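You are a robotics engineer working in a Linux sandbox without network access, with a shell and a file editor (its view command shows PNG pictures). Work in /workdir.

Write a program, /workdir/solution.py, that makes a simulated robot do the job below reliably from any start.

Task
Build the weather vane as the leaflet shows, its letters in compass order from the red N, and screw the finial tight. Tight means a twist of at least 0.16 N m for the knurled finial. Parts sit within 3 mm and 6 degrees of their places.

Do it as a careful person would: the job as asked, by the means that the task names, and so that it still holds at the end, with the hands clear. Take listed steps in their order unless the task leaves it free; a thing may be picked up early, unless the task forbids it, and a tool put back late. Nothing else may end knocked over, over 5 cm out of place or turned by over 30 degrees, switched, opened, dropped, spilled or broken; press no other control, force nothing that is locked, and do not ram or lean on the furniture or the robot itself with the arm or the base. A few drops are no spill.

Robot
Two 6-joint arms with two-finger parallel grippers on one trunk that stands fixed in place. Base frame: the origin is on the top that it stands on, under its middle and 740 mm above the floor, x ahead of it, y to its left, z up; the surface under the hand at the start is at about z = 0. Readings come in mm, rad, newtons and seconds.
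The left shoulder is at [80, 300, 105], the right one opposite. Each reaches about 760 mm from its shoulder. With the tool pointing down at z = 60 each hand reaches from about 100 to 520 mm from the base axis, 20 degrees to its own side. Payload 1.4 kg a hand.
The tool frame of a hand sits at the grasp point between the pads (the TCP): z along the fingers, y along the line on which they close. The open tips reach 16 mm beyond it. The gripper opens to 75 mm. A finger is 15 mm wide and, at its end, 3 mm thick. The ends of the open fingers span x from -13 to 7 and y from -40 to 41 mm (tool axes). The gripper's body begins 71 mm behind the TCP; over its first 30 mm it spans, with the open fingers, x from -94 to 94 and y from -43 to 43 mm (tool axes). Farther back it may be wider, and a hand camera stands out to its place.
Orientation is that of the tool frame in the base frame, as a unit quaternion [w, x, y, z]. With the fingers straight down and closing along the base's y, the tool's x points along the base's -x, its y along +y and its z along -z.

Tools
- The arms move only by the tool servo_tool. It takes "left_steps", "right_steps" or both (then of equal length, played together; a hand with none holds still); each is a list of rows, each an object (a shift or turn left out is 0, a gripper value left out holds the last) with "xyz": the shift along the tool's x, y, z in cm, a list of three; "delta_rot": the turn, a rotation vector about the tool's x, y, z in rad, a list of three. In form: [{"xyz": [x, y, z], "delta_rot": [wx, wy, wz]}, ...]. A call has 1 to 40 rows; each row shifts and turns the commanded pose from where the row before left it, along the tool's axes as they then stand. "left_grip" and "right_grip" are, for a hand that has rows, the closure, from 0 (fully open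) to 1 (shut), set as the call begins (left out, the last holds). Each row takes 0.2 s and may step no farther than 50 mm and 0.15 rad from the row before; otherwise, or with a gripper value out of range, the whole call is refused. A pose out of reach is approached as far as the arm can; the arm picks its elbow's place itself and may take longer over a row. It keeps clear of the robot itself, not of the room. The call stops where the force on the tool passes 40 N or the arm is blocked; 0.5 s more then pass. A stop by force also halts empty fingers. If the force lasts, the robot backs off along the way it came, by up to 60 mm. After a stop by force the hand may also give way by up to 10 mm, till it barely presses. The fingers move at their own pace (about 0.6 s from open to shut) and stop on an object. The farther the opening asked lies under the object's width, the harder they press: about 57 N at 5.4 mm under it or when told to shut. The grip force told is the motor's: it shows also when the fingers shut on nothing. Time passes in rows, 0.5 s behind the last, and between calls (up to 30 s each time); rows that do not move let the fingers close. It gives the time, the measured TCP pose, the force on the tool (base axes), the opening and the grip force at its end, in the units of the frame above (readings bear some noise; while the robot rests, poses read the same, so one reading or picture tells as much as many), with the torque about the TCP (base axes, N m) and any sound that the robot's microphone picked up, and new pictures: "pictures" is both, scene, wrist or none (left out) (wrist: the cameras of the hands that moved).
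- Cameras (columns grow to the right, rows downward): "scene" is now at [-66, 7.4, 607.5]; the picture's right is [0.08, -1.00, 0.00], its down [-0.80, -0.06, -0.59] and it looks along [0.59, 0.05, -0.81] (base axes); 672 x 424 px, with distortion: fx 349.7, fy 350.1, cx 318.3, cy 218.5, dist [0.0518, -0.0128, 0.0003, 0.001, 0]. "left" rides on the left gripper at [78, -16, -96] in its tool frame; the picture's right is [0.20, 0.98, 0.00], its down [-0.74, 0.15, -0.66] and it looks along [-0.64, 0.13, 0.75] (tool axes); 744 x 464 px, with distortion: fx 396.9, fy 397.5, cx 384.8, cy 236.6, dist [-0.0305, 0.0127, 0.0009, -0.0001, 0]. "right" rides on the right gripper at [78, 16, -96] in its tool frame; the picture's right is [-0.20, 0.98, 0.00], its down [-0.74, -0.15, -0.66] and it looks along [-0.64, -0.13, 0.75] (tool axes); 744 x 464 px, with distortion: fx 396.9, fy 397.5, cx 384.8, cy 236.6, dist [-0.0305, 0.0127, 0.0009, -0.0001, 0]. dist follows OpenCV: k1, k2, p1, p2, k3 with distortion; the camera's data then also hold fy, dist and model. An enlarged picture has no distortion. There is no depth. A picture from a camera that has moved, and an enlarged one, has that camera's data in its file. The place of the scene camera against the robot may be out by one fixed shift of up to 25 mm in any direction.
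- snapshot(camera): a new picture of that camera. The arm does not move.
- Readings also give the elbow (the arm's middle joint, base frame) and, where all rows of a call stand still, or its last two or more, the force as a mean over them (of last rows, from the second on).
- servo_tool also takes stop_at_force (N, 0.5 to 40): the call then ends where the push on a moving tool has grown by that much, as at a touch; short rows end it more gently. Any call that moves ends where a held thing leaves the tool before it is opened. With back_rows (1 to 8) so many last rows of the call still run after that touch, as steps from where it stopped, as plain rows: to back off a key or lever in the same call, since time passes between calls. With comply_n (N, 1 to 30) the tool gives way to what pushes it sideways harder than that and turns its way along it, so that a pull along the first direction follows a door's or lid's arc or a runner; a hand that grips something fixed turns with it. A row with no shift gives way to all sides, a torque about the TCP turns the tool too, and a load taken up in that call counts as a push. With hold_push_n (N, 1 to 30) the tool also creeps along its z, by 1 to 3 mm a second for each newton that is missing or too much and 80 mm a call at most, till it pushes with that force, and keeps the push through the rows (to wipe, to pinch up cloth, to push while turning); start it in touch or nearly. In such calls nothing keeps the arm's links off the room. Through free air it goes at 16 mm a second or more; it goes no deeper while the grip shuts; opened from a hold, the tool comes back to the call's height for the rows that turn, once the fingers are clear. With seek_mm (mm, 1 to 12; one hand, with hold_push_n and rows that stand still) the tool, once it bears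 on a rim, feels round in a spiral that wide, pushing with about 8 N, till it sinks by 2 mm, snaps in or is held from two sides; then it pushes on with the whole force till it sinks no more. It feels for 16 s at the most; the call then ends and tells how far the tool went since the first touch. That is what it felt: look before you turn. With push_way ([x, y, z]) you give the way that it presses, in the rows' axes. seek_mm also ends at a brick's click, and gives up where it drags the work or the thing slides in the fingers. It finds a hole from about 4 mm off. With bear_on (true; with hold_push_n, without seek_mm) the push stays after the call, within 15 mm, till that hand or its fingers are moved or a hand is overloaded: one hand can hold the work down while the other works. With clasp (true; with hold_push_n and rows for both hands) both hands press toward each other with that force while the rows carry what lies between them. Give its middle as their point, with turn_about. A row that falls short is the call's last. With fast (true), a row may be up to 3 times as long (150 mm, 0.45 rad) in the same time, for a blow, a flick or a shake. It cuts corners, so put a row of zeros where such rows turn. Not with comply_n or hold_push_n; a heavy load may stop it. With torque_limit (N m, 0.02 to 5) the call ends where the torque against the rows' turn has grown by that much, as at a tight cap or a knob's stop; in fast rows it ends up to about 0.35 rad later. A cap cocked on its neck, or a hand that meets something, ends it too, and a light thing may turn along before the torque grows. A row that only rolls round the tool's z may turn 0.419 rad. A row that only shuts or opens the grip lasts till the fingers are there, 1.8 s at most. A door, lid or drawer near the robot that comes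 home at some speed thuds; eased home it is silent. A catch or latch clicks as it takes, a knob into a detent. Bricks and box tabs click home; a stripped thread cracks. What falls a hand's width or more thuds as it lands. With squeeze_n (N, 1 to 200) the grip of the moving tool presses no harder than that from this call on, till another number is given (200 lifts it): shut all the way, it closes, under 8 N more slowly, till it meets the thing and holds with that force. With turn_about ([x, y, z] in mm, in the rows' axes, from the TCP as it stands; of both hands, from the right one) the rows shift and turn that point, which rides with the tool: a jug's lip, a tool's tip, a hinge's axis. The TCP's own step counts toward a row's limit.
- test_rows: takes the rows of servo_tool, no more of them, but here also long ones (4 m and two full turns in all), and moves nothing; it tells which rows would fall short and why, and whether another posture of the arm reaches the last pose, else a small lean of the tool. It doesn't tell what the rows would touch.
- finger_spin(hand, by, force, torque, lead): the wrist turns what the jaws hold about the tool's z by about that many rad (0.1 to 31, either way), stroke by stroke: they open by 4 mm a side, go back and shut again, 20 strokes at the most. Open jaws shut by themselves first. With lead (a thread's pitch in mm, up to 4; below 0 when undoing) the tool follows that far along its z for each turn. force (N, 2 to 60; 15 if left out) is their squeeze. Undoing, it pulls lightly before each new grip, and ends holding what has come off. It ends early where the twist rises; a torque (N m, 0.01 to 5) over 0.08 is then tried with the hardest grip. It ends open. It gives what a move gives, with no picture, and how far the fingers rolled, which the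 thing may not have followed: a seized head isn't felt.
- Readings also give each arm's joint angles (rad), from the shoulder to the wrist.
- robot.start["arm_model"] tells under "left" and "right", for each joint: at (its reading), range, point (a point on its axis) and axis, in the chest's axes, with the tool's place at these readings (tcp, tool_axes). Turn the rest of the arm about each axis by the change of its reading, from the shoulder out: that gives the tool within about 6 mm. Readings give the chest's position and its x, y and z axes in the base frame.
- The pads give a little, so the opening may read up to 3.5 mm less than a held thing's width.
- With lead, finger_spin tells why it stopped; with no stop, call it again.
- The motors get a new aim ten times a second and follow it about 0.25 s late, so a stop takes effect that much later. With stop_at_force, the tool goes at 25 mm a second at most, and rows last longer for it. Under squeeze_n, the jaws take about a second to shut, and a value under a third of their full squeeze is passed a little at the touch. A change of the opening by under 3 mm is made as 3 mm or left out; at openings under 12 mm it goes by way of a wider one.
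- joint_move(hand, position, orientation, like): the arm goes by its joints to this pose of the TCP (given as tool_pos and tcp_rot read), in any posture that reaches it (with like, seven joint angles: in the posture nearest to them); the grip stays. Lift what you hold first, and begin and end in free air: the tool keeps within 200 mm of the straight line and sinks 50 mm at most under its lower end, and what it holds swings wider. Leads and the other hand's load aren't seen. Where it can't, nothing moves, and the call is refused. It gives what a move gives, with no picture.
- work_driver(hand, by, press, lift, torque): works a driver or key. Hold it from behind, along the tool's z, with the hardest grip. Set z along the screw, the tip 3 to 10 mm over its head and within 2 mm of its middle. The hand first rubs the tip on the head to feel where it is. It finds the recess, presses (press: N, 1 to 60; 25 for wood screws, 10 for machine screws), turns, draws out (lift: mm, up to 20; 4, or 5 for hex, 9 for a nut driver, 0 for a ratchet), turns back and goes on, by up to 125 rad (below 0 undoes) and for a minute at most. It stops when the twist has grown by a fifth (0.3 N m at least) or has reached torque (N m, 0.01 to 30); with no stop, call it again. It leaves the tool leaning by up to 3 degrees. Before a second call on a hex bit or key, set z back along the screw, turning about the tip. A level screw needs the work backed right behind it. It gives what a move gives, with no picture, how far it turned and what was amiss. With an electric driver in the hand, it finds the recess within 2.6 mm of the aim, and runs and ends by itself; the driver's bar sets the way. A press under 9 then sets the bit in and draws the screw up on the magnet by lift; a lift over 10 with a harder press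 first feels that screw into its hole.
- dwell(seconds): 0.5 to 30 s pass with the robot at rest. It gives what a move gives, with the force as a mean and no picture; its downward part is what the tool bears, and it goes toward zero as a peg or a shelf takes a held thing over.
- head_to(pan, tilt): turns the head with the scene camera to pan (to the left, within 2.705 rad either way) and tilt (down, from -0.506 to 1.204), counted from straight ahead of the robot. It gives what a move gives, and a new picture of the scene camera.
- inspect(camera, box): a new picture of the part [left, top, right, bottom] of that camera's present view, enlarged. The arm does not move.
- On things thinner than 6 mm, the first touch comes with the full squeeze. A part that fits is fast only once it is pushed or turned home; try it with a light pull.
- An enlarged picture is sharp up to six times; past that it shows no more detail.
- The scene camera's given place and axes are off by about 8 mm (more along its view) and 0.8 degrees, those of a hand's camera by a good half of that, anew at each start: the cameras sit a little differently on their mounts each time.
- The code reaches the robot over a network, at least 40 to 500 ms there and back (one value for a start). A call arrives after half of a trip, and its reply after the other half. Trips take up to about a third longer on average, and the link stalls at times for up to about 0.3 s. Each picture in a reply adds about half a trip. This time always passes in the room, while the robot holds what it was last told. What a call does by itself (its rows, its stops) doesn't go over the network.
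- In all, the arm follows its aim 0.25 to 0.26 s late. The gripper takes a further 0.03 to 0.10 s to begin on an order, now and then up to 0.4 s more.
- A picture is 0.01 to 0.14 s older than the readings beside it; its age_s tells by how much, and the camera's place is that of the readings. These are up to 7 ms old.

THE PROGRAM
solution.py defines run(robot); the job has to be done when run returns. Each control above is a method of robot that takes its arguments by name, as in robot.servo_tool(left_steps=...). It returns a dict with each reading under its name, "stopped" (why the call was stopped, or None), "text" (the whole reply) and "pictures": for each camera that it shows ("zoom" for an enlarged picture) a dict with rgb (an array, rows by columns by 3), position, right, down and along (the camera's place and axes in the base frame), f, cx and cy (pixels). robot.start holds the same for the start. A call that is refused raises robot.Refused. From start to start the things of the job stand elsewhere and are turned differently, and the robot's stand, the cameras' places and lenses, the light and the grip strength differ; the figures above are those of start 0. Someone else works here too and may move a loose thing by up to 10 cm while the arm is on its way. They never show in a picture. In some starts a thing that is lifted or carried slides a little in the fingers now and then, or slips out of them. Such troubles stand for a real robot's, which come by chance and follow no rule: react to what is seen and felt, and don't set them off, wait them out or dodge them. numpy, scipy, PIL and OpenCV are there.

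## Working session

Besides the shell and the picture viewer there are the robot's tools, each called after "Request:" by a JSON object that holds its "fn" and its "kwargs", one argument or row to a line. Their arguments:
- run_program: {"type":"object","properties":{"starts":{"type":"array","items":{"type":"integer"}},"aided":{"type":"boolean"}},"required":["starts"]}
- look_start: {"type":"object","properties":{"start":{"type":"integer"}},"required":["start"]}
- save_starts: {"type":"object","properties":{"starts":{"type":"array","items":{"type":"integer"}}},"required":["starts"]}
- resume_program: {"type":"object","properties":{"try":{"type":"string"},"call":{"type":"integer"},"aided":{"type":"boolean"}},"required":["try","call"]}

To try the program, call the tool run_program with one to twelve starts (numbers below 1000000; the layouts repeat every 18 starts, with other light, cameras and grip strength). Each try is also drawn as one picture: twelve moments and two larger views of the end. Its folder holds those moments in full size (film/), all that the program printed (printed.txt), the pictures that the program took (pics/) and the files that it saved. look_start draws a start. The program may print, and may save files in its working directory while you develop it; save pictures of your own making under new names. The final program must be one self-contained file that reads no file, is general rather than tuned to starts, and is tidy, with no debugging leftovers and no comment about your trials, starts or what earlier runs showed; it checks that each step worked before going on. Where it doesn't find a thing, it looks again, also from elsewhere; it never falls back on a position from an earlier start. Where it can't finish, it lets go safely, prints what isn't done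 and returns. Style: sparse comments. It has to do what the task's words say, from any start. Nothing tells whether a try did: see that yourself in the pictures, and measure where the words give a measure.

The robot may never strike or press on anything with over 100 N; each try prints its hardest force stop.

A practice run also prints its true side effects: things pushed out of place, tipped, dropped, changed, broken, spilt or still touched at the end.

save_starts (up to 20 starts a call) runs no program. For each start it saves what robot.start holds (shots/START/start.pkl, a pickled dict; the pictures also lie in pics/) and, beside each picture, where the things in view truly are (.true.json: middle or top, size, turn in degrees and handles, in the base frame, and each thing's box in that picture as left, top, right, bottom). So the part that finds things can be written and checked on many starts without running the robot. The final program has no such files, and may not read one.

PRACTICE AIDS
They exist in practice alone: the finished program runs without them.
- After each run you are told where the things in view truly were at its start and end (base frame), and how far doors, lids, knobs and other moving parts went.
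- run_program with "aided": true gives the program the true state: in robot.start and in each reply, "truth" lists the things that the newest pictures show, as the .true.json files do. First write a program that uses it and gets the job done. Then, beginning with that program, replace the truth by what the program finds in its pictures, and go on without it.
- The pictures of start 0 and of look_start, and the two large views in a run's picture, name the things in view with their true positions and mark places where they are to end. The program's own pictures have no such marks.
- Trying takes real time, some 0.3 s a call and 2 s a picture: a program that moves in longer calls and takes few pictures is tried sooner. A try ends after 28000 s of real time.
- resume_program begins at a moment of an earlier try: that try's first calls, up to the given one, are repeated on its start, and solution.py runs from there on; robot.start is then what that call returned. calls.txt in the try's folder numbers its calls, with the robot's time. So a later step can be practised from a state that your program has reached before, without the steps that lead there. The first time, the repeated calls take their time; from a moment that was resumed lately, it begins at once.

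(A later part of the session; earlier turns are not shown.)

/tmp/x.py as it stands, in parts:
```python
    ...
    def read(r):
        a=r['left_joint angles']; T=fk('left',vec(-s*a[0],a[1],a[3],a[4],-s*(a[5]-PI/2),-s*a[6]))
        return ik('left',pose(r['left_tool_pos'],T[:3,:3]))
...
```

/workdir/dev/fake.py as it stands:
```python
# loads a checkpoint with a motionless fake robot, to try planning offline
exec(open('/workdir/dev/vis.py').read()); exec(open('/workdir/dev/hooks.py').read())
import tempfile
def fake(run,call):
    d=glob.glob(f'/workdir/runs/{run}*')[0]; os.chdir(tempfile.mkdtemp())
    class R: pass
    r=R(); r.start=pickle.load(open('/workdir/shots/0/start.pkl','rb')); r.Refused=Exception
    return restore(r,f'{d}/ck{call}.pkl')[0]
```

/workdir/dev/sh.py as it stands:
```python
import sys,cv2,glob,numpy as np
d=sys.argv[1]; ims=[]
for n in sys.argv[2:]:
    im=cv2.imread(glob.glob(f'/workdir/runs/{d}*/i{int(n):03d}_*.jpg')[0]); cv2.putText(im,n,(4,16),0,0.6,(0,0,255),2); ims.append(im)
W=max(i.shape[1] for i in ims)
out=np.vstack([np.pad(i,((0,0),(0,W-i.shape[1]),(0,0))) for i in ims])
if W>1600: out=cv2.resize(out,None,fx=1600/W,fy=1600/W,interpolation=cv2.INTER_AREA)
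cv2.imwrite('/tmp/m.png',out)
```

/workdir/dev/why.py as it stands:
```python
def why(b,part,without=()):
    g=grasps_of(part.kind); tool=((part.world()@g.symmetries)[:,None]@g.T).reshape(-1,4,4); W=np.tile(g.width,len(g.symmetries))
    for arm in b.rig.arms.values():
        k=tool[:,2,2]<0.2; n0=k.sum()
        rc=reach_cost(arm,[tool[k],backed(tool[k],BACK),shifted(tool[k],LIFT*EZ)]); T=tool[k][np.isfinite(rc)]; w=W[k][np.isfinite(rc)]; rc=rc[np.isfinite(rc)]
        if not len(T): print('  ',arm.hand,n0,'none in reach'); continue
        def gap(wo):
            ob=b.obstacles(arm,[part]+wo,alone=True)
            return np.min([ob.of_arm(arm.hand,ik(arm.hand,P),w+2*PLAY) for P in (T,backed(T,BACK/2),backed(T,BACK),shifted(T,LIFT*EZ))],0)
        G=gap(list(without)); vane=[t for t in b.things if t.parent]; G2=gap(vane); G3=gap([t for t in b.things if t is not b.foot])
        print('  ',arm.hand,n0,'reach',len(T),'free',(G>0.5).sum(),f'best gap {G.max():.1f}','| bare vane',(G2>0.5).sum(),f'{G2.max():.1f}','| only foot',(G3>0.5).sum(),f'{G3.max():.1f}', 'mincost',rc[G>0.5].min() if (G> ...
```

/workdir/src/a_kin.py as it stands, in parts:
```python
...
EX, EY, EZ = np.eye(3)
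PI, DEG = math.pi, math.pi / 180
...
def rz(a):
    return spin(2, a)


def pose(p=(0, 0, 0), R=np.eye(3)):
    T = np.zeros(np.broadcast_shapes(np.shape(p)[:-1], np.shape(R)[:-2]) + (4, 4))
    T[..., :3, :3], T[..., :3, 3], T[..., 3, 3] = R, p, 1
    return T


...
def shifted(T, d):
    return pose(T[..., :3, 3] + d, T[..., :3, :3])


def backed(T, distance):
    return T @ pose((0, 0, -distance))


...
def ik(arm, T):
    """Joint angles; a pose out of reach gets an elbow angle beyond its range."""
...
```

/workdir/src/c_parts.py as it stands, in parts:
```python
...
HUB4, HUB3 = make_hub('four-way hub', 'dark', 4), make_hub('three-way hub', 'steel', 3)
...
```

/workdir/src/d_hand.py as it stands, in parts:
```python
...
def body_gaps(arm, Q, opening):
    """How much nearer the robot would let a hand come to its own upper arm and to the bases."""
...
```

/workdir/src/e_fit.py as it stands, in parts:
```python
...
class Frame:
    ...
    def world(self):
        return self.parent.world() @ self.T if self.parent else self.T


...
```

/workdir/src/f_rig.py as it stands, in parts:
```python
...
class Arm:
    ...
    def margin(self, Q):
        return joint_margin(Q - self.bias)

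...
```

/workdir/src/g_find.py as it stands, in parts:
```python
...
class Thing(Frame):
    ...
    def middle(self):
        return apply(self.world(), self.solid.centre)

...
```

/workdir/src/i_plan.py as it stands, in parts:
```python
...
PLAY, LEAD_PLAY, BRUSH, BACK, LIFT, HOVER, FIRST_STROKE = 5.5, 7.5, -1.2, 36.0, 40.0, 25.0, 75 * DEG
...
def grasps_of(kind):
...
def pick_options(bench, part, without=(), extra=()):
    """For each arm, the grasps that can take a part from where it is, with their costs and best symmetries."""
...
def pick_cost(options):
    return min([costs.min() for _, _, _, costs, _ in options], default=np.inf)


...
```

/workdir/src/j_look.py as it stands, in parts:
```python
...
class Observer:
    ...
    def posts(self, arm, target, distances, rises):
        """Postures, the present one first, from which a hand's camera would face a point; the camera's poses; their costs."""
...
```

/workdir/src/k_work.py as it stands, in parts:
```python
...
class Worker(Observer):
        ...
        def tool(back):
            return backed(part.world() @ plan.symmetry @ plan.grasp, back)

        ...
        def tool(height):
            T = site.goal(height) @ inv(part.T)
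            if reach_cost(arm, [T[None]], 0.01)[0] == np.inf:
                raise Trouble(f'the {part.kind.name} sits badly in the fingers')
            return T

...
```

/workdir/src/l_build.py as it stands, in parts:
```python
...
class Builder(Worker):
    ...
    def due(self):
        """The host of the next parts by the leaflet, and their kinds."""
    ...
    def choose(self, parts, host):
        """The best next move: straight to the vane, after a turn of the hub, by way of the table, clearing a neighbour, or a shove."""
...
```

```bash
cd /workdir; sed -i 's/of_arm(arm.hand,ik(arm.hand,P)/of_arm(arm,ik(arm,P)/' dev/why.py; cat > /tmp/t6.py <<'E'
exec(open('/workdir/dev/fake.py').read()); exec(open('/workdir/dev/why.py').read())
def note(*a): print(*map(_fmt,a))
w=fake('038_start67',1502); b=w.bench
for t in b.things: note(t.kind.name,t.T[:3,3],t.T[2,2],t.checked,t.quality,t.shoves if hasattr(t,'shoves') else '')
part=[t for t in b.things if t.kind is HUB3][0]
why(b,part)
arm=w.arms['right']; note(arm.base,arm.bias/DEG)
g=grasps_of(part.kind); tool=((part.world()@g.symmetries)[:,None]@g.T).reshape(-1,4,4); tool=tool[tool[:,2,2]<0.2]
Q=ik(arm,tool); m=arm.margin(Q); G=body_gaps(arm,Q,np.full((len(Q),1),25.))[:,0]
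for k in np.argsort(-m)[:40]: note(Q[k],m[k],G[k],tool[k,:3,2],arm.margin(ik(arm,backed(tool[k],BACK))),arm.margin(ik(arm,shifted(tool[k],LIFT*EZ))))
E
python3 /tmp/t6.py
```

```text
foot [306.5 104.6 0.01] 1 True 0.61 0
leaflet [503.8 387 13.5] 1 False 0.77 0
north letter [-21.5 0 22.4] 1 True 0.67 0
south letter [21.5 0 22.4] 1 True 0.58 0
long sleeve [0 0 30] 1 True 0.94 0
long sleeve [0 0 102] 1 True 0.94 0
four-way hub [0 0 80] 1 True 0.82 0
fish pointer [462.3 -125.6 5.35] 1 True 0.78 0
brass sleeve [513.4 -89.1 0] 1 True 0.94 0
wind cup [405.4 254.9 6.97] 0.01 True 0.72 0
finial [305.7 347.4 14.3] 0.01 True 0.75 0
wind cup [170.6 -163.6 6.84] 0 True 0.73 0
wind cup [171.4 -255.7 12.3] -0.39 True 0.66 0
cup rack [527.7 -343.2 0.06] 1 False 0.67 0
cup rack [331.7 -221.9 -0.83] 1 False 0.84 0
west letter [0 -21.5 22.4] 1 True 0.78 0
east letter [0 21.5 22.4] 1 True 0.62 0
three-way hub [721.1 167.9 34.3] -0.8 True 0.5 0
   left 195 reach 10 free 0 best gap -47.1 | bare vane 0 -47.1 | only foot 0 -47.1 mincost 
   right 195 reach 7 free 0 best gap -53.7 | bare vane 0 -53.7 | only foot 0 -53.7 mincost 
[72.9 -304.9 1.24] [-1.13 0.83 -0.12 3.05 -2.83 1.82]
[0.61 1.46 0.65 -0.6 0.02 0.41] 0.22 35 [0.83 0.56 0.06] 0.64 0.26
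[0.62 1.49 0.65 -0.67 0.05 0.41] 0.21 35 [0.84 0.54 0.1] 0.57 0.27
[0.61 1.45 0.64 -0.52 -0.01 0.41] 0.2 35 [0.82 0.58 0.01] 0.65 0.23
[0.63 1.53 0.63 -0.73 0.08 0.41] 0.19 35 [0.84 0.52 0.15] 0.5 0.27
[0.6 1.44 0.6 -0.43 -0.03 0.41] 0.17 35 [0.8 0.59 -0.04] 0.64 0.17
[0.63 1.57 0.58 -0.78 0.1 0.4] 0.14 35 [0.85 0.49 0.2] 0.44 0.24
[0.6 1.45 0.54 -0.33 -0.06 0.41] 0.1 35 [0.79 0.61 -0.09] 0.61 0.09
[0.59 1.48 0.42 -0.2 -0.09 0.41] -0.01 35 [0.77 0.62 -0.14] 0.57 -0.1
[0.58 1.55 0.24 -0.03 -0.11 0.4] -0.2 35 [0.75 0.63 -0.18] 0.52 -0.2
[0.55 1.39 0.24 1.7 -0.4 -0.14] -0.2 35 [-0.35 0.24 -0.91] -0.2 -0.2
[0.55 1.38 0.24 1.6 -0.41 -0.1] -0.2 35 [-0.27 0.3 -0.91] -0.2 -0.2
[0.54 1.37 0.24 1.55 -0.41 -0.08] -0.2 35 [-0.23 0.33 -0.92] -0.2 -0.2
[0.55 1.38 0.24 1.65 -0.4 -0.12] -0.2 35 [-0.31 0.27 -0.91] -0.2 -0.2
[0.54 1.36 0.24 1.45 -0.42 -0.03] -0.2 35 [-0.14 0.39 -0.91] -0.2 -0.2
[0.54 1.35 0.24 1.35 -0.42 0.01] -0.2 35 [-0.05 0.45 -0.89] -0.2 -0.2
[0.54 1.35 0.24 1.29 -0.42 0.03] -0.2 35 [-0.01 0.47 -0.88] -0.2 -0.2
[0.55 1.4 0.24 0.57 -0.31 0.29] -0.2 35 [0.49 0.66 -0.57] -0.2 -0.2
[0.54 1.39 0.24 0.64 -0.33 0.27] -0.2 35 [0.46 0.65 -0.61] -0.2 -0.2
[0.54 1.37 0.24 0.76 -0.36 0.23] -0.2 35 [0.38 0.63 -0.67] -0.2 -0.2
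[0.54 1.38 0.24 0.7 -0.34 0.25] -0.2 35 [0.42 0.64 -0.64] -0.2 -0.2
[0.54 1.35 0.24 0.95 -0.39 0.17] -0.2 35 [0.26 0.59 -0.76] -0.2 -0.2
[0.54 1.35 0.24 1.01 -0.4 0.15] -0.2 35 [0.21 0.58 -0.79] -0.2 -0.2
[0.54 1.36 0.24 0.89 -0.38 0.19] -0.2 35 [0.3 0.61 -0.74] -0.2 -0.2
[0.54 1.36 0.24 0.83 -0.37 0.21] -0.2 35 [0.34 0.62 -0.71] -0.2 -0.2
[0.56 1.45 0.24 0.31 -0.23 0.35] -0.2 35 [0.63 0.66 -0.41] -0.2 -0.2
[0.56 1.44 0.24 0.38 -0.25 0.34] -0.2 35 [0.59 0.67 -0.45] -0.2 -0.2
[0.55 1.41 0.24 0.51 -0.29 0.31] -0.2 35 [0.53 0.66 -0.53] -0.2 -0.2
[0.55 1.42 0.24 0.44 -0.27 0.32] -0.2 35 [0.56 0.67 -0.49] -0.2 -0.2
[0.57 1.49 0.24 0.17 -0.19 0.38] -0.2 35 [0.68 0.66 -0.32] 0.21 -0.2
[0.56 1.47 0.24 0.24 -0.21 0.36] -0.2 35 [0.65 0.66 -0.36] -0.03 -0.2
[0.57 1.51 0.24 0.1 -0.16 0.39] -0.2 35 [0.71 0.65 -0.28] 0.35 -0.2
[0.58 1.53 0.24 0.04 -0.14 0.39] -0.2 35 [0.73 0.64 -0.23] 0.44 -0.2
[0.54 1.36 0.24 1.5 -0.42 -0.06] -0.2 35 [-0.18 0.36 -0.91] -0.2 -0.2
[0.54 1.35 0.24 1.12 -0.41 0.1] -0.2 35 [0.13 0.54 -0.83] -0.2 -0.2
[0.54 1.35 0.24 1.24 -0.42 0.05] -0.2 35 [0.04 0.5 -0.87] -0.2 -0.2
[0.54 1.35 0.24 1.07 -0.41 0.12] -0.2 35 [0.17 0.56 -0.81] -0.2 -0.2
[0.54 1.36 0.24 1.4 -0.42 -0.01] -0.2 35 [-0.1 0.42 -0.9] -0.2 -0.2
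[0.54 1.35 0.24 1.18 -0.42 0.08] -0.2 35 [0.08 0.52 -0.85] -0.2 -0.2
[0.54 1.46 0.24 1.91 -0.2 0.79] -0.32 35 [-0.48 -0.05 -0.88] -0.35 -0.36
[0.53 1.46 0.24 1.94 -0.24 0.78] -0.35 35 [-0.52 -0.03 -0.85] -0.38 -0.39
```

```bash
cd /workdir; sed -n 1,260p src/g_find.py; python3 dev/sh.py 038_start67 441
```

```text
# ---------------------------------------------------------------- finding things

FLAT = (15, 15, 0.7, 0.4, 0.4, 15)
LOOSE = (15, 15, 5, 20, 20, 20)
WIDE_REACHES = (6, 4.5, 3, 2, 1.4, 1.0)


class Thing(Frame):
    def __init__(self, kind, T):
        super().__init__(T, solid=kind.solid)
        self.kind, self.quality, self.clearings, self.shoves = kind, 0.0, 0, 0
        self.checked = self.disturbed = False

    def balls(self):
        return np.c_[apply(self.world(), self.kind.balls[:, :3]), self.kind.balls[:, 3]]

    def middle(self):
        return apply(self.world(), self.solid.centre)

    def leans(self):
        up = self.world()[2, :3]
        if self.kind in ROUND:
            return min(abs(math.acos(up[2] * 0.99999) - math.acos(R[2, 2] * 0.99999)) for R in self.kind.rests) > 0.2
        return min(norm(up - R[2]) for R in self.kind.rests) > 0.3

    def attach(self, parent):
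        self.T, self.parent = self.world() if parent is None else inv(parent.world()) @ self.world(), parent
        self.expect(self.T, None)


def resting(kind, R, place):
    """The pose with attitude R that touches the table and has its middle over a place."""
    P = kind.solid.points @ R.T
    return pose(np.r_[(place - R @ kind.solid.centre)[:2], -P[:, 2].min()], R)


def stitch(views, f=1000.0):
    """One view from several enlargements of the same camera."""
    low = np.min([-v.centre / v.f for v in views], 0) * f
    size = (np.max([(v.size - 1 - v.centre) / v.f for v in views], 0) * f - low).astype(int)
    rgb = np.zeros((size[1], size[0], 3), np.uint8)
    for v in views:
        k = f / v.f
        cv2.warpAffine(v.rgb, np.c_[k * np.eye(2), -k * v.centre - low], tuple(size), rgb, cv2.INTER_LINEAR, cv2.BORDER_TRANSPARENT)
    return View(rgb, f, -low, views[0].frame, views[0].blockers)


class Sight:
    """A view of the table, with its pixels sorted by their colour against the table's."""

    def __init__(self, view, wall):
        self.view, self.plain, self.tried = view, {}, {}
        log = np.log(view.smooth + 8)
        small = cv2.resize(log, None, fx=1 / 8, fy=1 / 8, interpolation=cv2.INTER_AREA)
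        y, x = np.indices(small.shape[:2]) * 8.0 + 3.5
        T = view.frame.world()
        rays = np.dstack([(np.dstack([x, y]) - view.centre) / view.f, np.ones_like(x)]) @ T[:3, :3].T
        P = T[:3, 3] - rays * T[2, 3] / np.minimum(rays[..., 2:], -0.01)
        x, y = P[..., 0], abs(P[..., 1])
        table = (x > 40) & (x < wall + 25) & (y < 590) & (np.hypot(x, y) > 88) & ((x > 102) | (y < 192))
        pixels = small[table] if table.any() else small.reshape(-1, 3)
        level = np.median(pixels[pixels.sum(1) >= np.percentile(pixels.sum(1), 40)], 0) + 0 * small
        for tolerance in (0.2, 0.12, 0.08, 0.06):
            d = small - level
            bare = ((abs(d.mean(2)) < tolerance) & (np.ptp(d, axis=2) < 0.6 * tolerance) & table).astype(np.float32)
            level = (cv2.GaussianBlur(bare[..., None] * small, (0, 0), 9) + 0.003 * level) / (cv2.GaussianBlur(bare, (0, 0), 9)[..., None] + 0.003)
        sides = P[ndimage.binary_opening(bare > 0, iterations=2), 1]
        if len(sides):
            table &= (P[..., 1] > sides.min() - 10) & (P[..., 1] < sides.max() + 10)
        size = log.shape[1::-1]
        r, g, b = np.moveaxis(log - cv2.resize(level.astype(np.float32), size), 2, 0)
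        light, red, yellow = (r + g) / 2, r - g, g - b
        warm = red - 0.15 * yellow
        self.table = cv2.resize(table.astype(np.uint8), size) & (view.rgb.max(2) > 0)
        for frame, _ in view.blockers:
            for C in [apply(inv(T) @ frame.world(), piece.points) for piece in frame.solid.pieces]:
                if C[:, 2].min() > 5:
                    cv2.fillConvexPoly(self.table, cv2.convexHull(view.pixels(C).astype(np.int32)), 0)
        self.colours = {'dark': (light < -0.85) & (abs(red) < 0.3) & (yellow < 0.9), 'green': (light < -0.5) & (red < -0.07),
                        'red': red > 0.8, 'copper': (warm > 0.32) & (red < 0.85), 'brass': (yellow > 0.55) & (warm < 0.11) & (red > 0.08) & (light > -1.3),
                        'wood': (yellow > 0.18) & (abs(warm - 0.2) < 0.09) & (light > -1.4),
                        'steel': (yellow + 0.3 * light < -0.065) & (light > -1.1) & (abs(red) < 0.13)}

    def mask(self, balls, spare=1.5):
        out = np.zeros(self.table.shape, np.uint8)
        C = apply(inv(self.view.frame.world()), balls[:, :3])
        for u, z, r in zip(self.view.pixels(C), C[:, 2], balls[:, 3]):
            if z > 2 * r and abs(u).max() < 1e4:
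                cv2.circle(out, (int(u[0]), int(u[1])), int((r + spare) / z * self.view.f) + 1, 1, -1)
        return out > 0

    def free(self, colour, known, hidden):
        """Where a colour shows that known things don't explain; from some sides copper looks like wood."""
        def masked(things, spare):
            return self.mask(np.vstack([hidden] + [t.balls() for t in things]), spare)

        paint = self.colours[colour] | (self.colours['wood'] & ~masked(known, 4) if colour == 'copper' else False)
        return paint & (self.table > 0) & ~masked([t for t in known if t.kind.colour != 'wood'], 1.5)

    def silhouettes(self, colour):
        """A view that shows only where a colour is."""
        if colour not in self.plain:
            mask = cv2.medianBlur(self.colours[colour].astype(np.uint8) * 200, 7)
            self.plain[colour] = View(np.dstack([mask] * 3), self.view.f, self.view.centre, self.view.frame, self.view.blockers, 0.0)
        return self.plain[colour]

    def mm(self, u):
        return norm(self.view.on_level(u, 15) - self.view.frame.world()[:3, 3]) / self.view.f

    def seeds(self, free, blur, count):
        """The middles of the largest patches in a mask."""
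        mm = 4 * self.mm(self.view.size / 2)
        small = cv2.resize(free.astype(np.float32), None, fx=0.25, fy=0.25, interpolation=cv2.INTER_AREA)
        density = cv2.GaussianBlur(small, (0, 0), blur / mm) - cv2.GaussianBlur(small, (0, 0), 3 * blur / mm)
        peaks = np.argwhere((density >= ndimage.maximum_filter(density, int(2.5 * blur / mm) | 1)) & (density > 0.05))
        return [p[::-1] * 4.0 + 1.5 for p in sorted(peaks, key=lambda p: -density[tuple(p)])[:count]]

    def fill(self, thing, others=()):
        """The share of a thing's visible body that has its colour."""
        P, eye = apply(thing.world(), core_of(thing.kind)), self.view.frame.world()[:3, 3]
        seen = self.view.inside(self.view.project(P))
        for other in list(others) + [f for f, _ in self.view.blockers]:
            O = inv(other.world())
            seen &= ~other.solid.hides(apply(O, eye), apply(O, P), grow=0.5)
        u = self.view.project(P[seen]).round().astype(int)
        colours = [thing.kind.colour] + ['wood'] * (thing.kind is FISH)
        return float(np.any([self.colours[c][u[:, 1], u[:, 0]] for c in colours], 0).mean()) if len(u) else 0.0

    def guesses(self, kind, seed, free, attitudes):
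        """The poses near a seed, one for each of the best attitudes, whose body lies on its colour and outline on edges."""
        view, mm, size = self.view, self.mm(seed), kind.solid.radius
        yaws = np.arange(0, 2 * PI, min(0.26, 8 / size))
        poses = []
        for R in attitudes:
            T = resting(kind, R, np.zeros(3))
            place = view.on_level(seed, apply(T, kind.solid.centre)[2]) * (1, 1, 0)
            upright = abs(R[2, 2]) > 0.999
            poses.append(pose(place, rz(yaws[yaws < (kind.period if upright else 2 * PI)])) @ T)
        poses = np.concatenate(poses)
        scale = max(1, round(max(1.3, size / 45) / mm))
        reach = int(min(0.75 * size, 60) / mm / scale) + 2
        paint = cv2.resize(free.astype(np.float32), None, fx=1 / scale, fy=1 / scale, interpolation=cv2.INTER_AREA)
        cells = ((view.project(apply(poses, core_of(kind))) + 0.5) / scale).astype(int)

        def painted(cells, d, paint):
            x = np.clip(cells[..., :1] + d, 0, paint.shape[1] - 1)
            y = np.clip(cells[..., 1:] + d, 0, paint.shape[0] - 1)
            return paint[y[..., None], x[..., None, :]].mean(-3)

        d = np.arange(-reach, reach + 1)
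        soft = cv2.GaussianBlur(paint, (0, 0), 1.2)
        rough = np.concatenate([painted(cells[k:k + 200], d[::3], soft).max((1, 2)) for k in range(0, len(cells), 200)])
        found = []
        for k in np.argsort(-rough)[:70]:
            thing = Thing(kind, poses[k])
            outline = Outline(view, thing, most=140)
            if len(outline.P) > 10:
                around = ((outline.u + outline.normal * (1.5 / mm + 1.5 * scale))[outline.rim] + 0.5) / scale
                score = (outline.scores(scale, reach) / outline.weight.sum() + 0.35 * painted(cells[k], d, paint)
                         - 0.35 * painted(around.astype(int), d, paint))
                y, x = np.unravel_index(score.argmax(), score.shape)
                middle = thing.middle()
                shift = view.on_level(view.project(middle) + vec(d[x], d[y]) * scale, middle[2]) - middle
                found.append((score.max(), shifted(poses[k], shift)))
        return [T for _, T in sorted(found, key=lambda f: -f[0])]

    def judge(self, thing, others, sigma, reaches=WIDE_REACHES, search=0.0):
        """Fits a thing to the view and rates the result."""
        falls = thing.kind.leans and others is not None
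        near = [o for o in others or [] if o is not thing]
        if falls:
            settle(thing, self.view.frame.world()[:3, 3], near)
        pivot = Frame(pose(thing.middle()), sigma=sigma)
        thing.attach(pivot)
        if thing.kind.colour in ('wood', 'green'):
            Fit([self.silhouettes(thing.kind.colour)], [thing], reaches=reaches[:-1], most=160, others=near)
            reaches = reaches[-2:]
        fit = Fit([self.view], [thing], search, reaches, 160, others=near)
        thing.attach(None)
        if falls:
            settle(thing, self.view.frame.world()[:3, 3], near)
            fit = Fit([self.view], [thing], reaches=reaches[-2:], most=160, others=near, loose={thing: (3, 3, 0.2, 0.5, 0.5, 2)})
        thing.quality = self.quality(fit.outlines[0], near)
        return thing

    def quality(self, outline, others):
        framed = self.view.inside(self.view.project(apply(outline.body.world(), core_of(outline.body.kind)))).mean()
        shown = framed * outline.weight.sum() / max(outline.whole, 1.0)
        return outline.support() * min(1.0, 0.6 + 0.65 * self.fill(outline.body, others)) * min(1.0, 0.4 + 1.5 * shown)

    def rate(self, thing, free, others):
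        """A thing's quality, less for colour that it leaves unexplained and for leaning on nothing."""
        u, mm = self.view.project(thing.middle()), self.mm(self.view.project(thing.middle()))
        r = (thing.solid.radius + 40) / mm
        low, high = np.clip(u - r, 0, self.view.size - 2).astype(int), np.clip(u + r, 2, self.view.size).astype(int)
        paint = free[low[1]:high[1], low[0]:high[0]]
        shape = np.ones(paint.shape, np.uint8)
        for piece in thing.solid.pieces:
            cv2.fillConvexPoly(shape, cv2.convexHull((self.view.project(apply(thing.world(), piece.points)) - low).round().astype(np.int32)), 0)
        away = np.minimum(cv2.distanceTransform(shape, cv2.DIST_L2, 3), 1e3) * mm
        spill = 6 if thing.kind.colour == 'steel' else 3
        rating = thing.quality * (0.55 + 0.45 * paint[away < spill].sum() / (paint[away < 26].sum() + 1))
        if thing.leans():
            balls = thing.balls()
            gap = min([ball_gaps(balls[None, :, :3], balls[:, 3], o.balls()).min() for o in others] + [FAR])
            rating -= 0.02 if gap < 8 else 0.15
        return rating if paint[away < 2].sum() > 0.2 * (away < 0.5).sum() else 0.0

    def best(self, kind, seed, free, others, leaning):
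        """Ratings and poses for a thing of a kind near a seed, the likeliest first."""
        attitudes, sigma = (kind.leans, LOOSE) if leaning else (kind.rests, FLAT if kind not in (FISH, CUP) else (15, 15, 1.5, 3, 3, 15))
        things = [self.judge(Thing(kind, T), others, sigma) for T in self.guesses(kind, seed, free, attitudes)[:12 if leaning else 6]]
        found = sorted([(self.rate(t, free, others), t) for t in things], key=lambda f: -f[0])
        rng = np.random.default_rng(0)
        for k in range(16 if leaning and found and found[0][0] > 0.3 else 0):
            start = found[k % 2 % len(found)][1]
            thing = self.judge(Thing(kind, turning(rot(rng.normal(0, 0.2, 3)), start.middle()) @ start.T), others, sigma)
            found = sorted(found + [(self.rate(thing, free, others), thing)], key=lambda f: -f[0])
        return found

    def hunt(self, kinds, known, hidden, leaning, least, ghosts=()):
        """Looks for things of one colour among the patches that no known thing explains; ghosts are finds that proved false."""
        kinds, found = list(kinds), []
        while kinds:
            free = self.free(kinds[0].colour, known + found, hidden)
            options = []
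            for seed in self.seeds(free, 8.0, 2 * len(kinds) + 3):
                near = [t for t in known + found if norm(self.view.project(t.middle()) - seed) * self.mm(seed) < t.solid.radius + 140]
                for key in [(kind, way, *(seed // 8), len(near)) for kind in dict.fromkeys(kinds) for way in {False, leaning}]:
                    if key not in self.tried:
                        self.tried[key] = self.best(key[0], seed, free, near, key[1])[:1]
                    options += [(self.rate(thing, free, near), thing) for _, thing in self.tried[key]
                                if not any(g.kind is thing.kind and norm(g.middle() - thing.middle()) < 25 for g in ghosts)]
            rating, thing = max(options, key=lambda o: o[0], default=(0, None))
            if rating < least:
                break
            thing.quality = rating
            found.append(thing)
            kinds.remove(thing.kind)
        return found


def settle(thing, eye, others):
    """Slides a thing along the line of sight till it lies on the table or on other things."""
    away = unit(thing.middle() - eye)
    P = apply(thing.T, thing.solid.P[::5])
    slide = -P[:, 2].min() / away[2]
    near = [(inv(o.world()), piece) for o in others if o.kind.colour in ('wood', 'green') for piece in o.solid.pieces
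            if norm(apply(o.world(), piece.centre) - thing.middle()) < piece.radius + thing.solid.radius]
    for back in np.arange(0, 50, 2.0):
        if all(piece.depth(apply(T, P + (slide - back) * away)).min() > -1.0 for T, piece in near):
            thing.T = shifted(thing.T, (slide - back) * away)
            return


def core_of(kind):
    """Some points spread through the body of a kind."""
    balls = kind.balls[kind.balls[:, 2] < 60]
```

View /tmp/m.png

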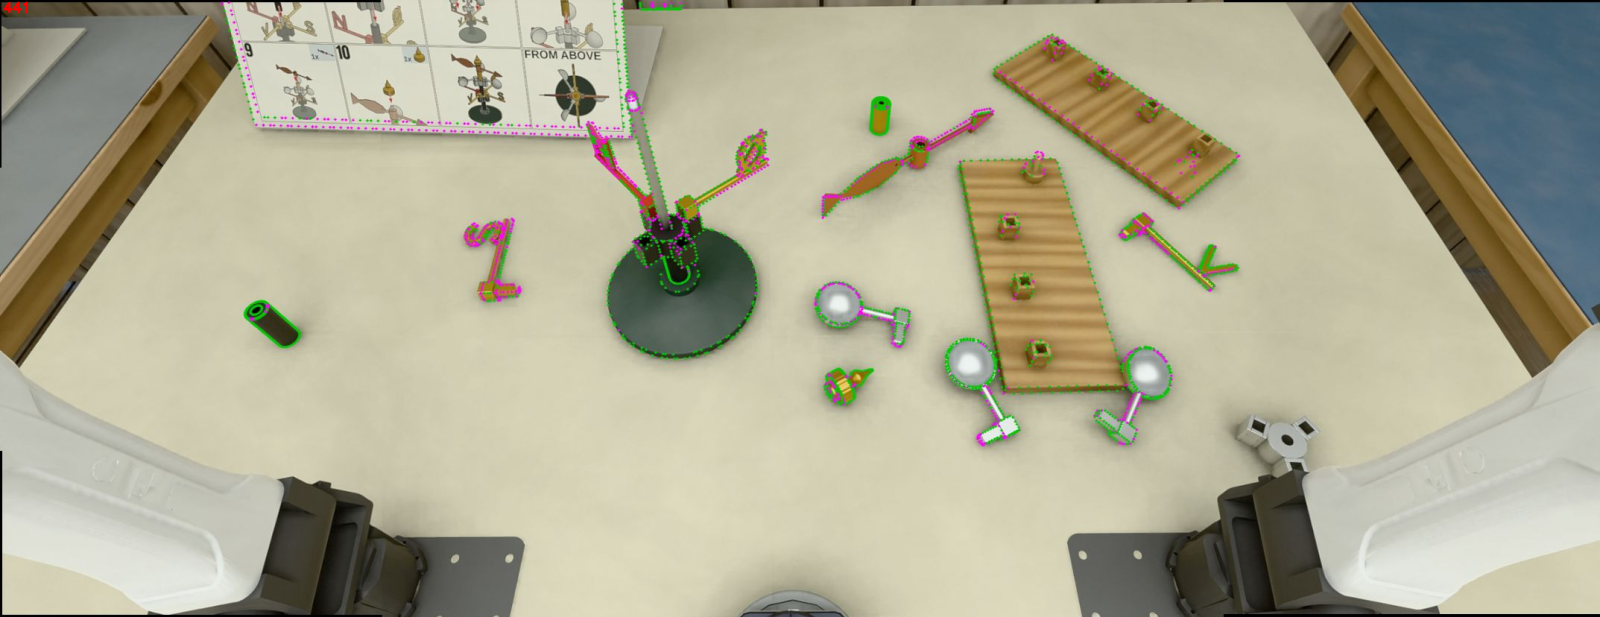

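```bash
cd /workdir; ls dev sv survey | head -120 | tr '\n' ' '; cat > /tmp/t6.py <<'E'
exec(open('/workdir/dev/fake.py').read()); exec(open('/workdir/dev/why.py').read())
def note(*a): print(*map(_fmt,a))
w=fake('038_start67',1502); b=w.bench; note(b.wall)
part=[t for t in b.things if t.kind is HUB3][0]
for xy in ((152,-379),(140,-420),(135,-230),(150,-320),(120,-470)):
    part.T=pose((*xy,0),rz(177*DEG)); print(xy); why(b,part)
    note(pick_cost(pick_options(b,part)), [w.posts(a,part.middle(),(180, 220, 270, 330),(30, 42, 54, 66))[2].min() for a in w.arms.values()])
    host,kinds=w.due(); p=w.choose([part],host); note(p.cost,p.shove, p.site.way if p.cost<np.inf and p.shove is None else '')
E
python3 /tmp/t6.py
```

```text
dev: an4.py an5.py cams.pkl d1.py d10.py d11.py d12.py d2.py d3.py d4.py d5.py d6.py d7.py d8.py d9.py e1.py e2.py e3.py e4.py e5.py e6.py e7.py errf.py errm.py fake.py g1.py g2.py g3.py g4.py g5.py geo.py hooks.py lg.sh mont.py ov1.py p1.py p2.py p3.py par.sh r1.py r2.py res.sh rg.sh s1.py s2.py s3.py s4.py s5.py s6.py sh.py sub.py t2.py t_contrast.py t_err.py t_err2.py t_err3.py t_gauge.py t_kin.py t_part.py t_screw.py und.py vis.py why.py x1.py x2.py xlib.py  survey: 0.pkl 1.pkl 10.pkl 11.pkl 12.pkl 13.pkl 14.pkl 15.pkl 16.pkl 17.pkl 2.pkl 3.pkl 4.pkl 5.pkl 6.pkl 7.pkl 8.pkl 9.pkl  sv: 0.pkl 1.pkl 10.pkl 11.pkl 12.pkl 13.pkl 14.pkl 15.pkl 16.pkl 17.pkl 2.pkl 3.pkl 4.pkl 5.pkl 6.pkl 7.pkl 8.pkl 9.pkl found0.pkl found1.pkl found10.pkl found11.pkl found12.pkl found13.pkl found14.pkl found15.pkl found16.pkl found17.pkl found2.pkl found3.pkl found4.pkl 732
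(152, -379)
   left 204 reach 13 free 0 best gap -32.0 | bare vane 0 -32.0 | only foot 0 -32.0 mincost 
   right 204 reach 79 free 11 best gap 8.3 | bare vane 11 8.3 | only foot 12 8.3 mincost 0.0003773757618153955
2.27 (2.69 inf)
13 None lay
(140, -420)
   left 204 reach 9 free 0 best gap -62.7 | bare vane 0 -62.7 | only foot 0 -62.7 mincost 
   right 204 reach 93 free 17 best gap 8.4 | bare vane 17 8.4 | only foot 20 8.4 mincost 2.5828340855521658e-05
2.22 (inf 1.58)
12.9 None lay
(135, -230)
   left 204 reach 25 free 9 best gap 5.5 | bare vane 9 5.5 | only foot 9 5.5 mincost 1.2800855264153888e-09
   right 204 reach 85 free 1 best gap 1.2 | bare vane 1 1.2 | only foot 4 8.1 mincost 0.675973390552262
3.92 (1.28 inf)
5.47 None slide
(150, -320)
   left 204 reach 18 free 0 best gap -6.4 | bare vane 0 -6.4 | only foot 1 0.6 mincost 
   right 204 reach 56 free 11 best gap 8.3 | bare vane 11 8.3 | only foot 11 8.3 mincost 0.0045414227153831935
2.34 (2.14 inf)
13.1 None lay
(120, -470)
   left 204 none in reach
   right 204 reach 105 free 67 best gap 9.0 | bare vane 67 9.0 | only foot 67 9.0 mincost 1.6671317473868366e-11
2.01 (inf 1.18)
6.33 None slide
```

```bash
cd /workdir && wc -l src/* && cat src/h_bench.py
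```

```text
   176 src/a_kin.py
   119 src/b_solid.py
   164 src/c_parts.py
   195 src/d_hand.py
   267 src/e_fit.py
   289 src/f_rig.py
   335 src/g_find.py
   191 src/h_bench.py
   310 src/i_plan.py
   261 src/j_look.py
   478 src/k_work.py
   263 src/l_build.py
  3048 total


# ---------------------------------------------------------------- what is known about the table

PARK = {hand: vec(1.75 * s, 0.1, 1.15, 1.35, 0, 0) for hand, s in SIDE.items()}
BASES = np.vstack([POLE[:2]] + [beads(BASE[hand] + (0, s * y, 0), BASE[hand] + (0, s * y, z), r)
                                for hand, s in SIDE.items() for y, z, r in ((-70, 1, 48), (0, 160, 62), (60, 260, 70))])
STANDING_KINDS = HUB3, HUB4, LONG_SLEEVE, BRASS_SLEEVE, LETTER_RACK, CUP_RACK
FAMILIES = [HUB4, LONG_SLEEVE, LONG_SLEEVE], [FISH], [FINIAL, BRASS_SLEEVE, *LETTERS[1:]], LETTERS[:1], [HUB3, CUP, CUP, CUP]
SHIFTING, PLANTED = (2, 2, 0.01, 0.01, 0.01, 0.01), (0.4, 0.4, 0.01, 0.01, 0.01, 0.01)
SEATED, PEGGED = (0.3, 0.3, 0.4, 1, 1, 4), (0.3, 0.3, 0.4, 1, 1, 2)
SOCKET, SAG = pose((SOCKET_R, 0, HUB_HEIGHT)), pose((0.2, 0, 0.4), ry(2.3 * DEG))


class Bench:
    def __init__(self, rig):
        self.rig, self.things, self.foot, self.wall, self.sight = rig, [], Thing(FOOT, pose()), 700.0, None
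        self.ghosts = []

    def on(self, host):
        return sorted((t for t in self.things if t.parent is host), key=lambda t: t.T[2, 3])

    def obstacles(self, arm, without=(), alone=False, extra=()):
        """What an arm has to keep clear of; alone takes the other arm to be out of the way."""
        other = self.rig.arms[OTHER[arm.hand]]
        big = [POLE, beads(BASE[other.hand], BASE[other.hand] + 130 * EZ, 25)] + [other.balls()] * (not alone)
        big += [beads(self.foot.T[:3, 3], apply(self.foot.T, MAST_TOP * EZ), 25)] * (not arm.fixes)
        return Obstacles(np.vstack([t.balls() for t in self.things if t not in without and not (t is arm.held and t.parent)] + list(extra)), np.vstack(big), self.wall)

    def fitted(self):
        return [t for t in self.things if t is not self.foot and self.foot in t.chain()]

    def seat_of(self, kind):
        """Where the next part of a kind sits on the foot, apart from its turn about the mast."""
        if kind not in STACK:
            return pose(SEATS[STACK.index(HUB3 if kind is CUP else HUB4)] * EZ) @ SOCKET
        return pose(SEATS[STACK.index(kind, min(2, len(self.on(self.foot))) * (kind is LONG_SLEEVE))] * EZ)

    def swept(self, kinds, to_come=False):
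        """Balls that cover wherever parts of some kinds may swing to on the vane: the fitted ones, or also those to come."""
        kinds = set(kinds) if to_come else set(kinds) & {t.kind for t in self.fitted()}
        rings = {(round(norm(P[:2]) / 7) * 7, round(P[2] / 7) * 7) for kind in kinds for P in apply(self.seat_of(kind), kind.balls[:, :3])}
        return [np.c_[ring(r, z, r // 2 + 3) + self.foot.T[:3, 3], np.full(r // 2 + 3, 6)] for r, z in rings]

    def table_view(self):
        rig = self.rig
        u = np.clip(rig.pixels('scene', np.array([(x, y, 0) for x in (50, 730) for y in (-560, 560)])), 0, rig.size('scene'))
        low, high = u.min(0), u.max(0)
        half = rig.size('scene') / 2 * rig.lenses['scene']['f'] / 1100
        counts = np.ceil((high - low - 12) / (2 * half - 12)).astype(int)
        return stitch([rig.enlarge('scene', vec(x, y), half) for x, y in zip(*grid(*map(np.linspace, low + half, high - half, counts)))])

    def missing(self, kinds):
        kinds = list(kinds)
        for thing in self.things:
            if thing.kind in kinds:
                kinds.remove(thing.kind)
        return kinds

    def hunt(self, sight):
        for leaning, least in ((False, 0.66), (True, 0.45)):
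            for kinds in FAMILIES:
                self.things += sight.hunt(self.missing(kinds), self.things, BASES, leaning, least, self.ghosts * (sight is self.sight))

    def find_foot(self, sight):
        view, foot = sight.view, self.foot
        for seed in sight.seeds(sight.colours['green'] & (sight.table > 0) & ~sight.mask(self.leaflet_balls()), 30, 1):
            foot.T = pose(view.on_level(seed, 12) * (1, 1, 0))
            Fit([sight.silhouettes('green')], [foot], search=25, reaches=WIDE_REACHES, loose={foot: (30, 30, 20, 1.2, 1.2, 1)})
            foot.quality = Fit([view], [foot], reaches=(2.5, 1.5, 1), loose={foot: (9, 9, 9, 1.2, 1.2, 1)}).support()

    def leaflet_balls(self):
        return np.vstack([BASES] + [t.balls() for t in self.things if t.kind is LEAFLET])

    def survey(self):
        whole = self.rig.enlarge('scene', vec(0, 0), self.rig.size('scene'))
        view = self.table_view()
        keep_survey(whole, view)  #dbg
        self.interpret(whole, view)

    def interpret(self, whole, view):
        """Finds everything on the table, and corrects the scene camera by it."""
        self.things = [self.foot]
        self.find_foot(Sight(view, 760))
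        calibrate_scene(view, [self.foot], 45)
        self.wall = find_wall(whole)
        self.sight = Sight(view, self.wall)
        self.things.append(find_leaflet(whole, self.wall))
        self.things += find_racks(self.sight, self.things, BASES, LETTERS)
        self.hunt(self.sight)
        flat = [t for t in self.things if t is self.foot or t.kind in STANDING_KINDS and t.T[2, 2] > 0.999 and t.quality > 0.55]
        pixels = {t: view.project(t.middle()) for t in self.things if t not in flat}
        calibrate_scene(view, flat, 4)
        for thing, u in pixels.items():
            thing.T = shifted(thing.T, view.on_level(u, thing.middle()[2]) - thing.middle())
        for thing in flat:
            thing.T = pose(thing.T[:3, 3] * (1, 1, 0), rz(heading(thing.T[:3, 0])))
        for thing in self.things:
            thing.checked = thing in flat or thing.kind in LETTERS
        show('survey', [view], self.things)  #dbg

    def review(self):
        """Checks what is known against new pictures, forgets what has gone, and hunts for what is missing."""
        view, foot = self.table_view(), self.foot
        self.sight = sight = Sight(view, self.wall)
        if sight.fill(foot, self.things[1:]) < 0.8 or Fit([view], [foot], reaches=(2, 1.2), others=self.things, loose={foot: SHIFTING}).support() < 0.5:
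            self.find_foot(sight)
            foot.T = pose(view.on_level(view.project(foot.T[:3, 3]), 0))
            Fit([view], [foot], reaches=(3, 2, 1.2), others=self.things, loose={foot: SHIFTING})
        close = self.rig.look('scene', apply(foot.T, np.vstack([ring(110, z, 8) for z in (80, 260)])), 10)
        for part in self.on(foot):
            if part.kind in (HUB3, HUB4, FISH):
                self.find_turn(part, [close], PI)
        for thing in [t for t in self.things[2:] if t.parent is None or isinstance(t.parent, Thing) and not t.checked]:
            others = [t for t in self.things if t is not thing and norm(t.middle() - thing.middle()) < 400]
            fit = Fit([close if thing.parent else view], [thing], 4, (2.5, 1.8, 1.2), 200, others=others, loose={thing: (2, 2, 0.5, 1, 1, 2)})
            shown = fit.seen() > 0.35 * fit.outlines[0].whole
            note('review', thing.kind.name, fit.support(), shown, sight.fill(thing, others))  #dbg
            faults = sum([fit.support() < 0.42, fit.support() < 0.25, sight.fill(thing, others) < 0.25])
            if shown and faults > (thing.parent is not None):
                self.things.remove(thing)
            elif thing.parent:
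                thing.checked = True
            elif shown:
                thing.disturbed = False
            fit.undo()
        if sum(t.kind.colour == 'wood' for t in self.things) < 2:
            self.things = [t for t in self.things if t.kind.colour != 'wood']
            self.things += find_racks(sight, self.things, BASES, self.missing(LETTERS))
        for rack in [t for t in self.things if t.kind is LETTER_RACK]:
            self.things += letters_in(sight, rack.T, self.missing(LETTERS))
        self.hunt(sight)
        show('review', [view], self.things)  #dbg

    def plant(self):
        """Measures where the foot stands: a push on the mast may have moved it."""
        foot, found = self.foot, []
        view = self.rig.look('scene', apply(foot.T, ring(68, 8, 12)), 30)
        for search in (0, 30):
            fit = Fit([view], [foot], search, (3, 2, 1.2, 0.8), 300, others=self.things, loose={foot: SHIFTING})
            found.append((fit.support() * (fit.seen() > 100), foot.T))
            fit.undo()
            if found[-1][0] > 0.7:
                break
        support, T = max(found, key=lambda f: f[0])
        note('plant', [f[0] for f in found], fit.seen(), (T - foot.T)[:2, 3])  #dbg
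        if support > 0.55:
            foot.T = T

    def reseat(self):
        """Puts what is on the vane at its seat; a hub that is loaded on one side tips that way."""
        for part, seat in zip(self.on(self.foot), SEATS[:-1]):
            R, load = rz(heading(part.T[:3, 0])), np.zeros(3)
            for rider in self.on(part):
                at = heading(rider.T[:3, 3])
                rider.T = pose(R=rz(at - wrap(at, part.kind.period))) @ SOCKET @ SAG
                load += R @ rider.T[:3, 0]
            part.T = pose(seat * EZ, rot(1.5 * DEG * np.cross(EZ, load) / max(1.0, norm(load))) @ R)

    def mounted(self, part, riders=False):
        """A part of the vane with what bears it, and how far a fit may move each of them."""
        self.reseat()
        bodies = part.chain()
        bodies += [t for hub in bodies[-2:-1] for t in self.on(hub) if riders and t is not part]
        return bodies, {body: (PLANTED, SEATED, PEGGED)[len(body.chain()) - 1] for body in bodies}

    def find_turn(self, part, views, span):
        """Finds how a part, with what it carries, is turned on the mast; the views may be a little off."""
        self.reseat()
        start, bodies = part.T, [part] + self.on(part)
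        fixed = [t for t in [self.foot] + self.fitted() if t not in bodies]
        angles = np.arange(-span, span + 0.01, 0.04)
        scores = np.zeros(len(angles))
        for view in views:
            mm = norm(part.middle() - view.frame.world()[:3, 3]) / view.f
            scale, reach = max(1, round(0.9 / mm)), 2 if view.frame is self.rig.scene else 6
            red = np.log(view.smooth[..., 0] + 8) - np.log(view.smooth[..., 1] + 8) > 0.8
            round_parts = [Outline(view, t, fixed + bodies, 90) for t in fixed if t is self.foot or t.kind in ROUND]
            frame = sum(o.scores(scale, reach) for o in round_parts)
            for k, angle in enumerate(angles):
                part.T = start @ pose(R=rz(angle))
                outlines = [Outline(view, body, fixed + bodies, 90, body is part) for body in bodies]
                total = frame + sum(o.scores(scale, reach) for o in outlines)
                scores[k] += total.max() - frame.max() - 0.16 * sum(o.weight.sum() for o in outlines)
                for o in [o for o in outlines if o.body.kind.colour == 'red']:
                    u = np.clip(view.project(o.body.balls()[:, :3]), 0, view.size - 1).astype(int)
                    scores[k] += 0.3 * o.weight.sum() * red[u[:, 1], u[:, 0]].mean()
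            part.T = start
        best = angles[np.argmax(scores - 0.04 * np.ptp(scores) * abs(angles))]
        part.T = start @ pose(R=rz(best))
        note('turn', part.kind.name, best / DEG, max(scores), np.median(scores))  #dbg
```

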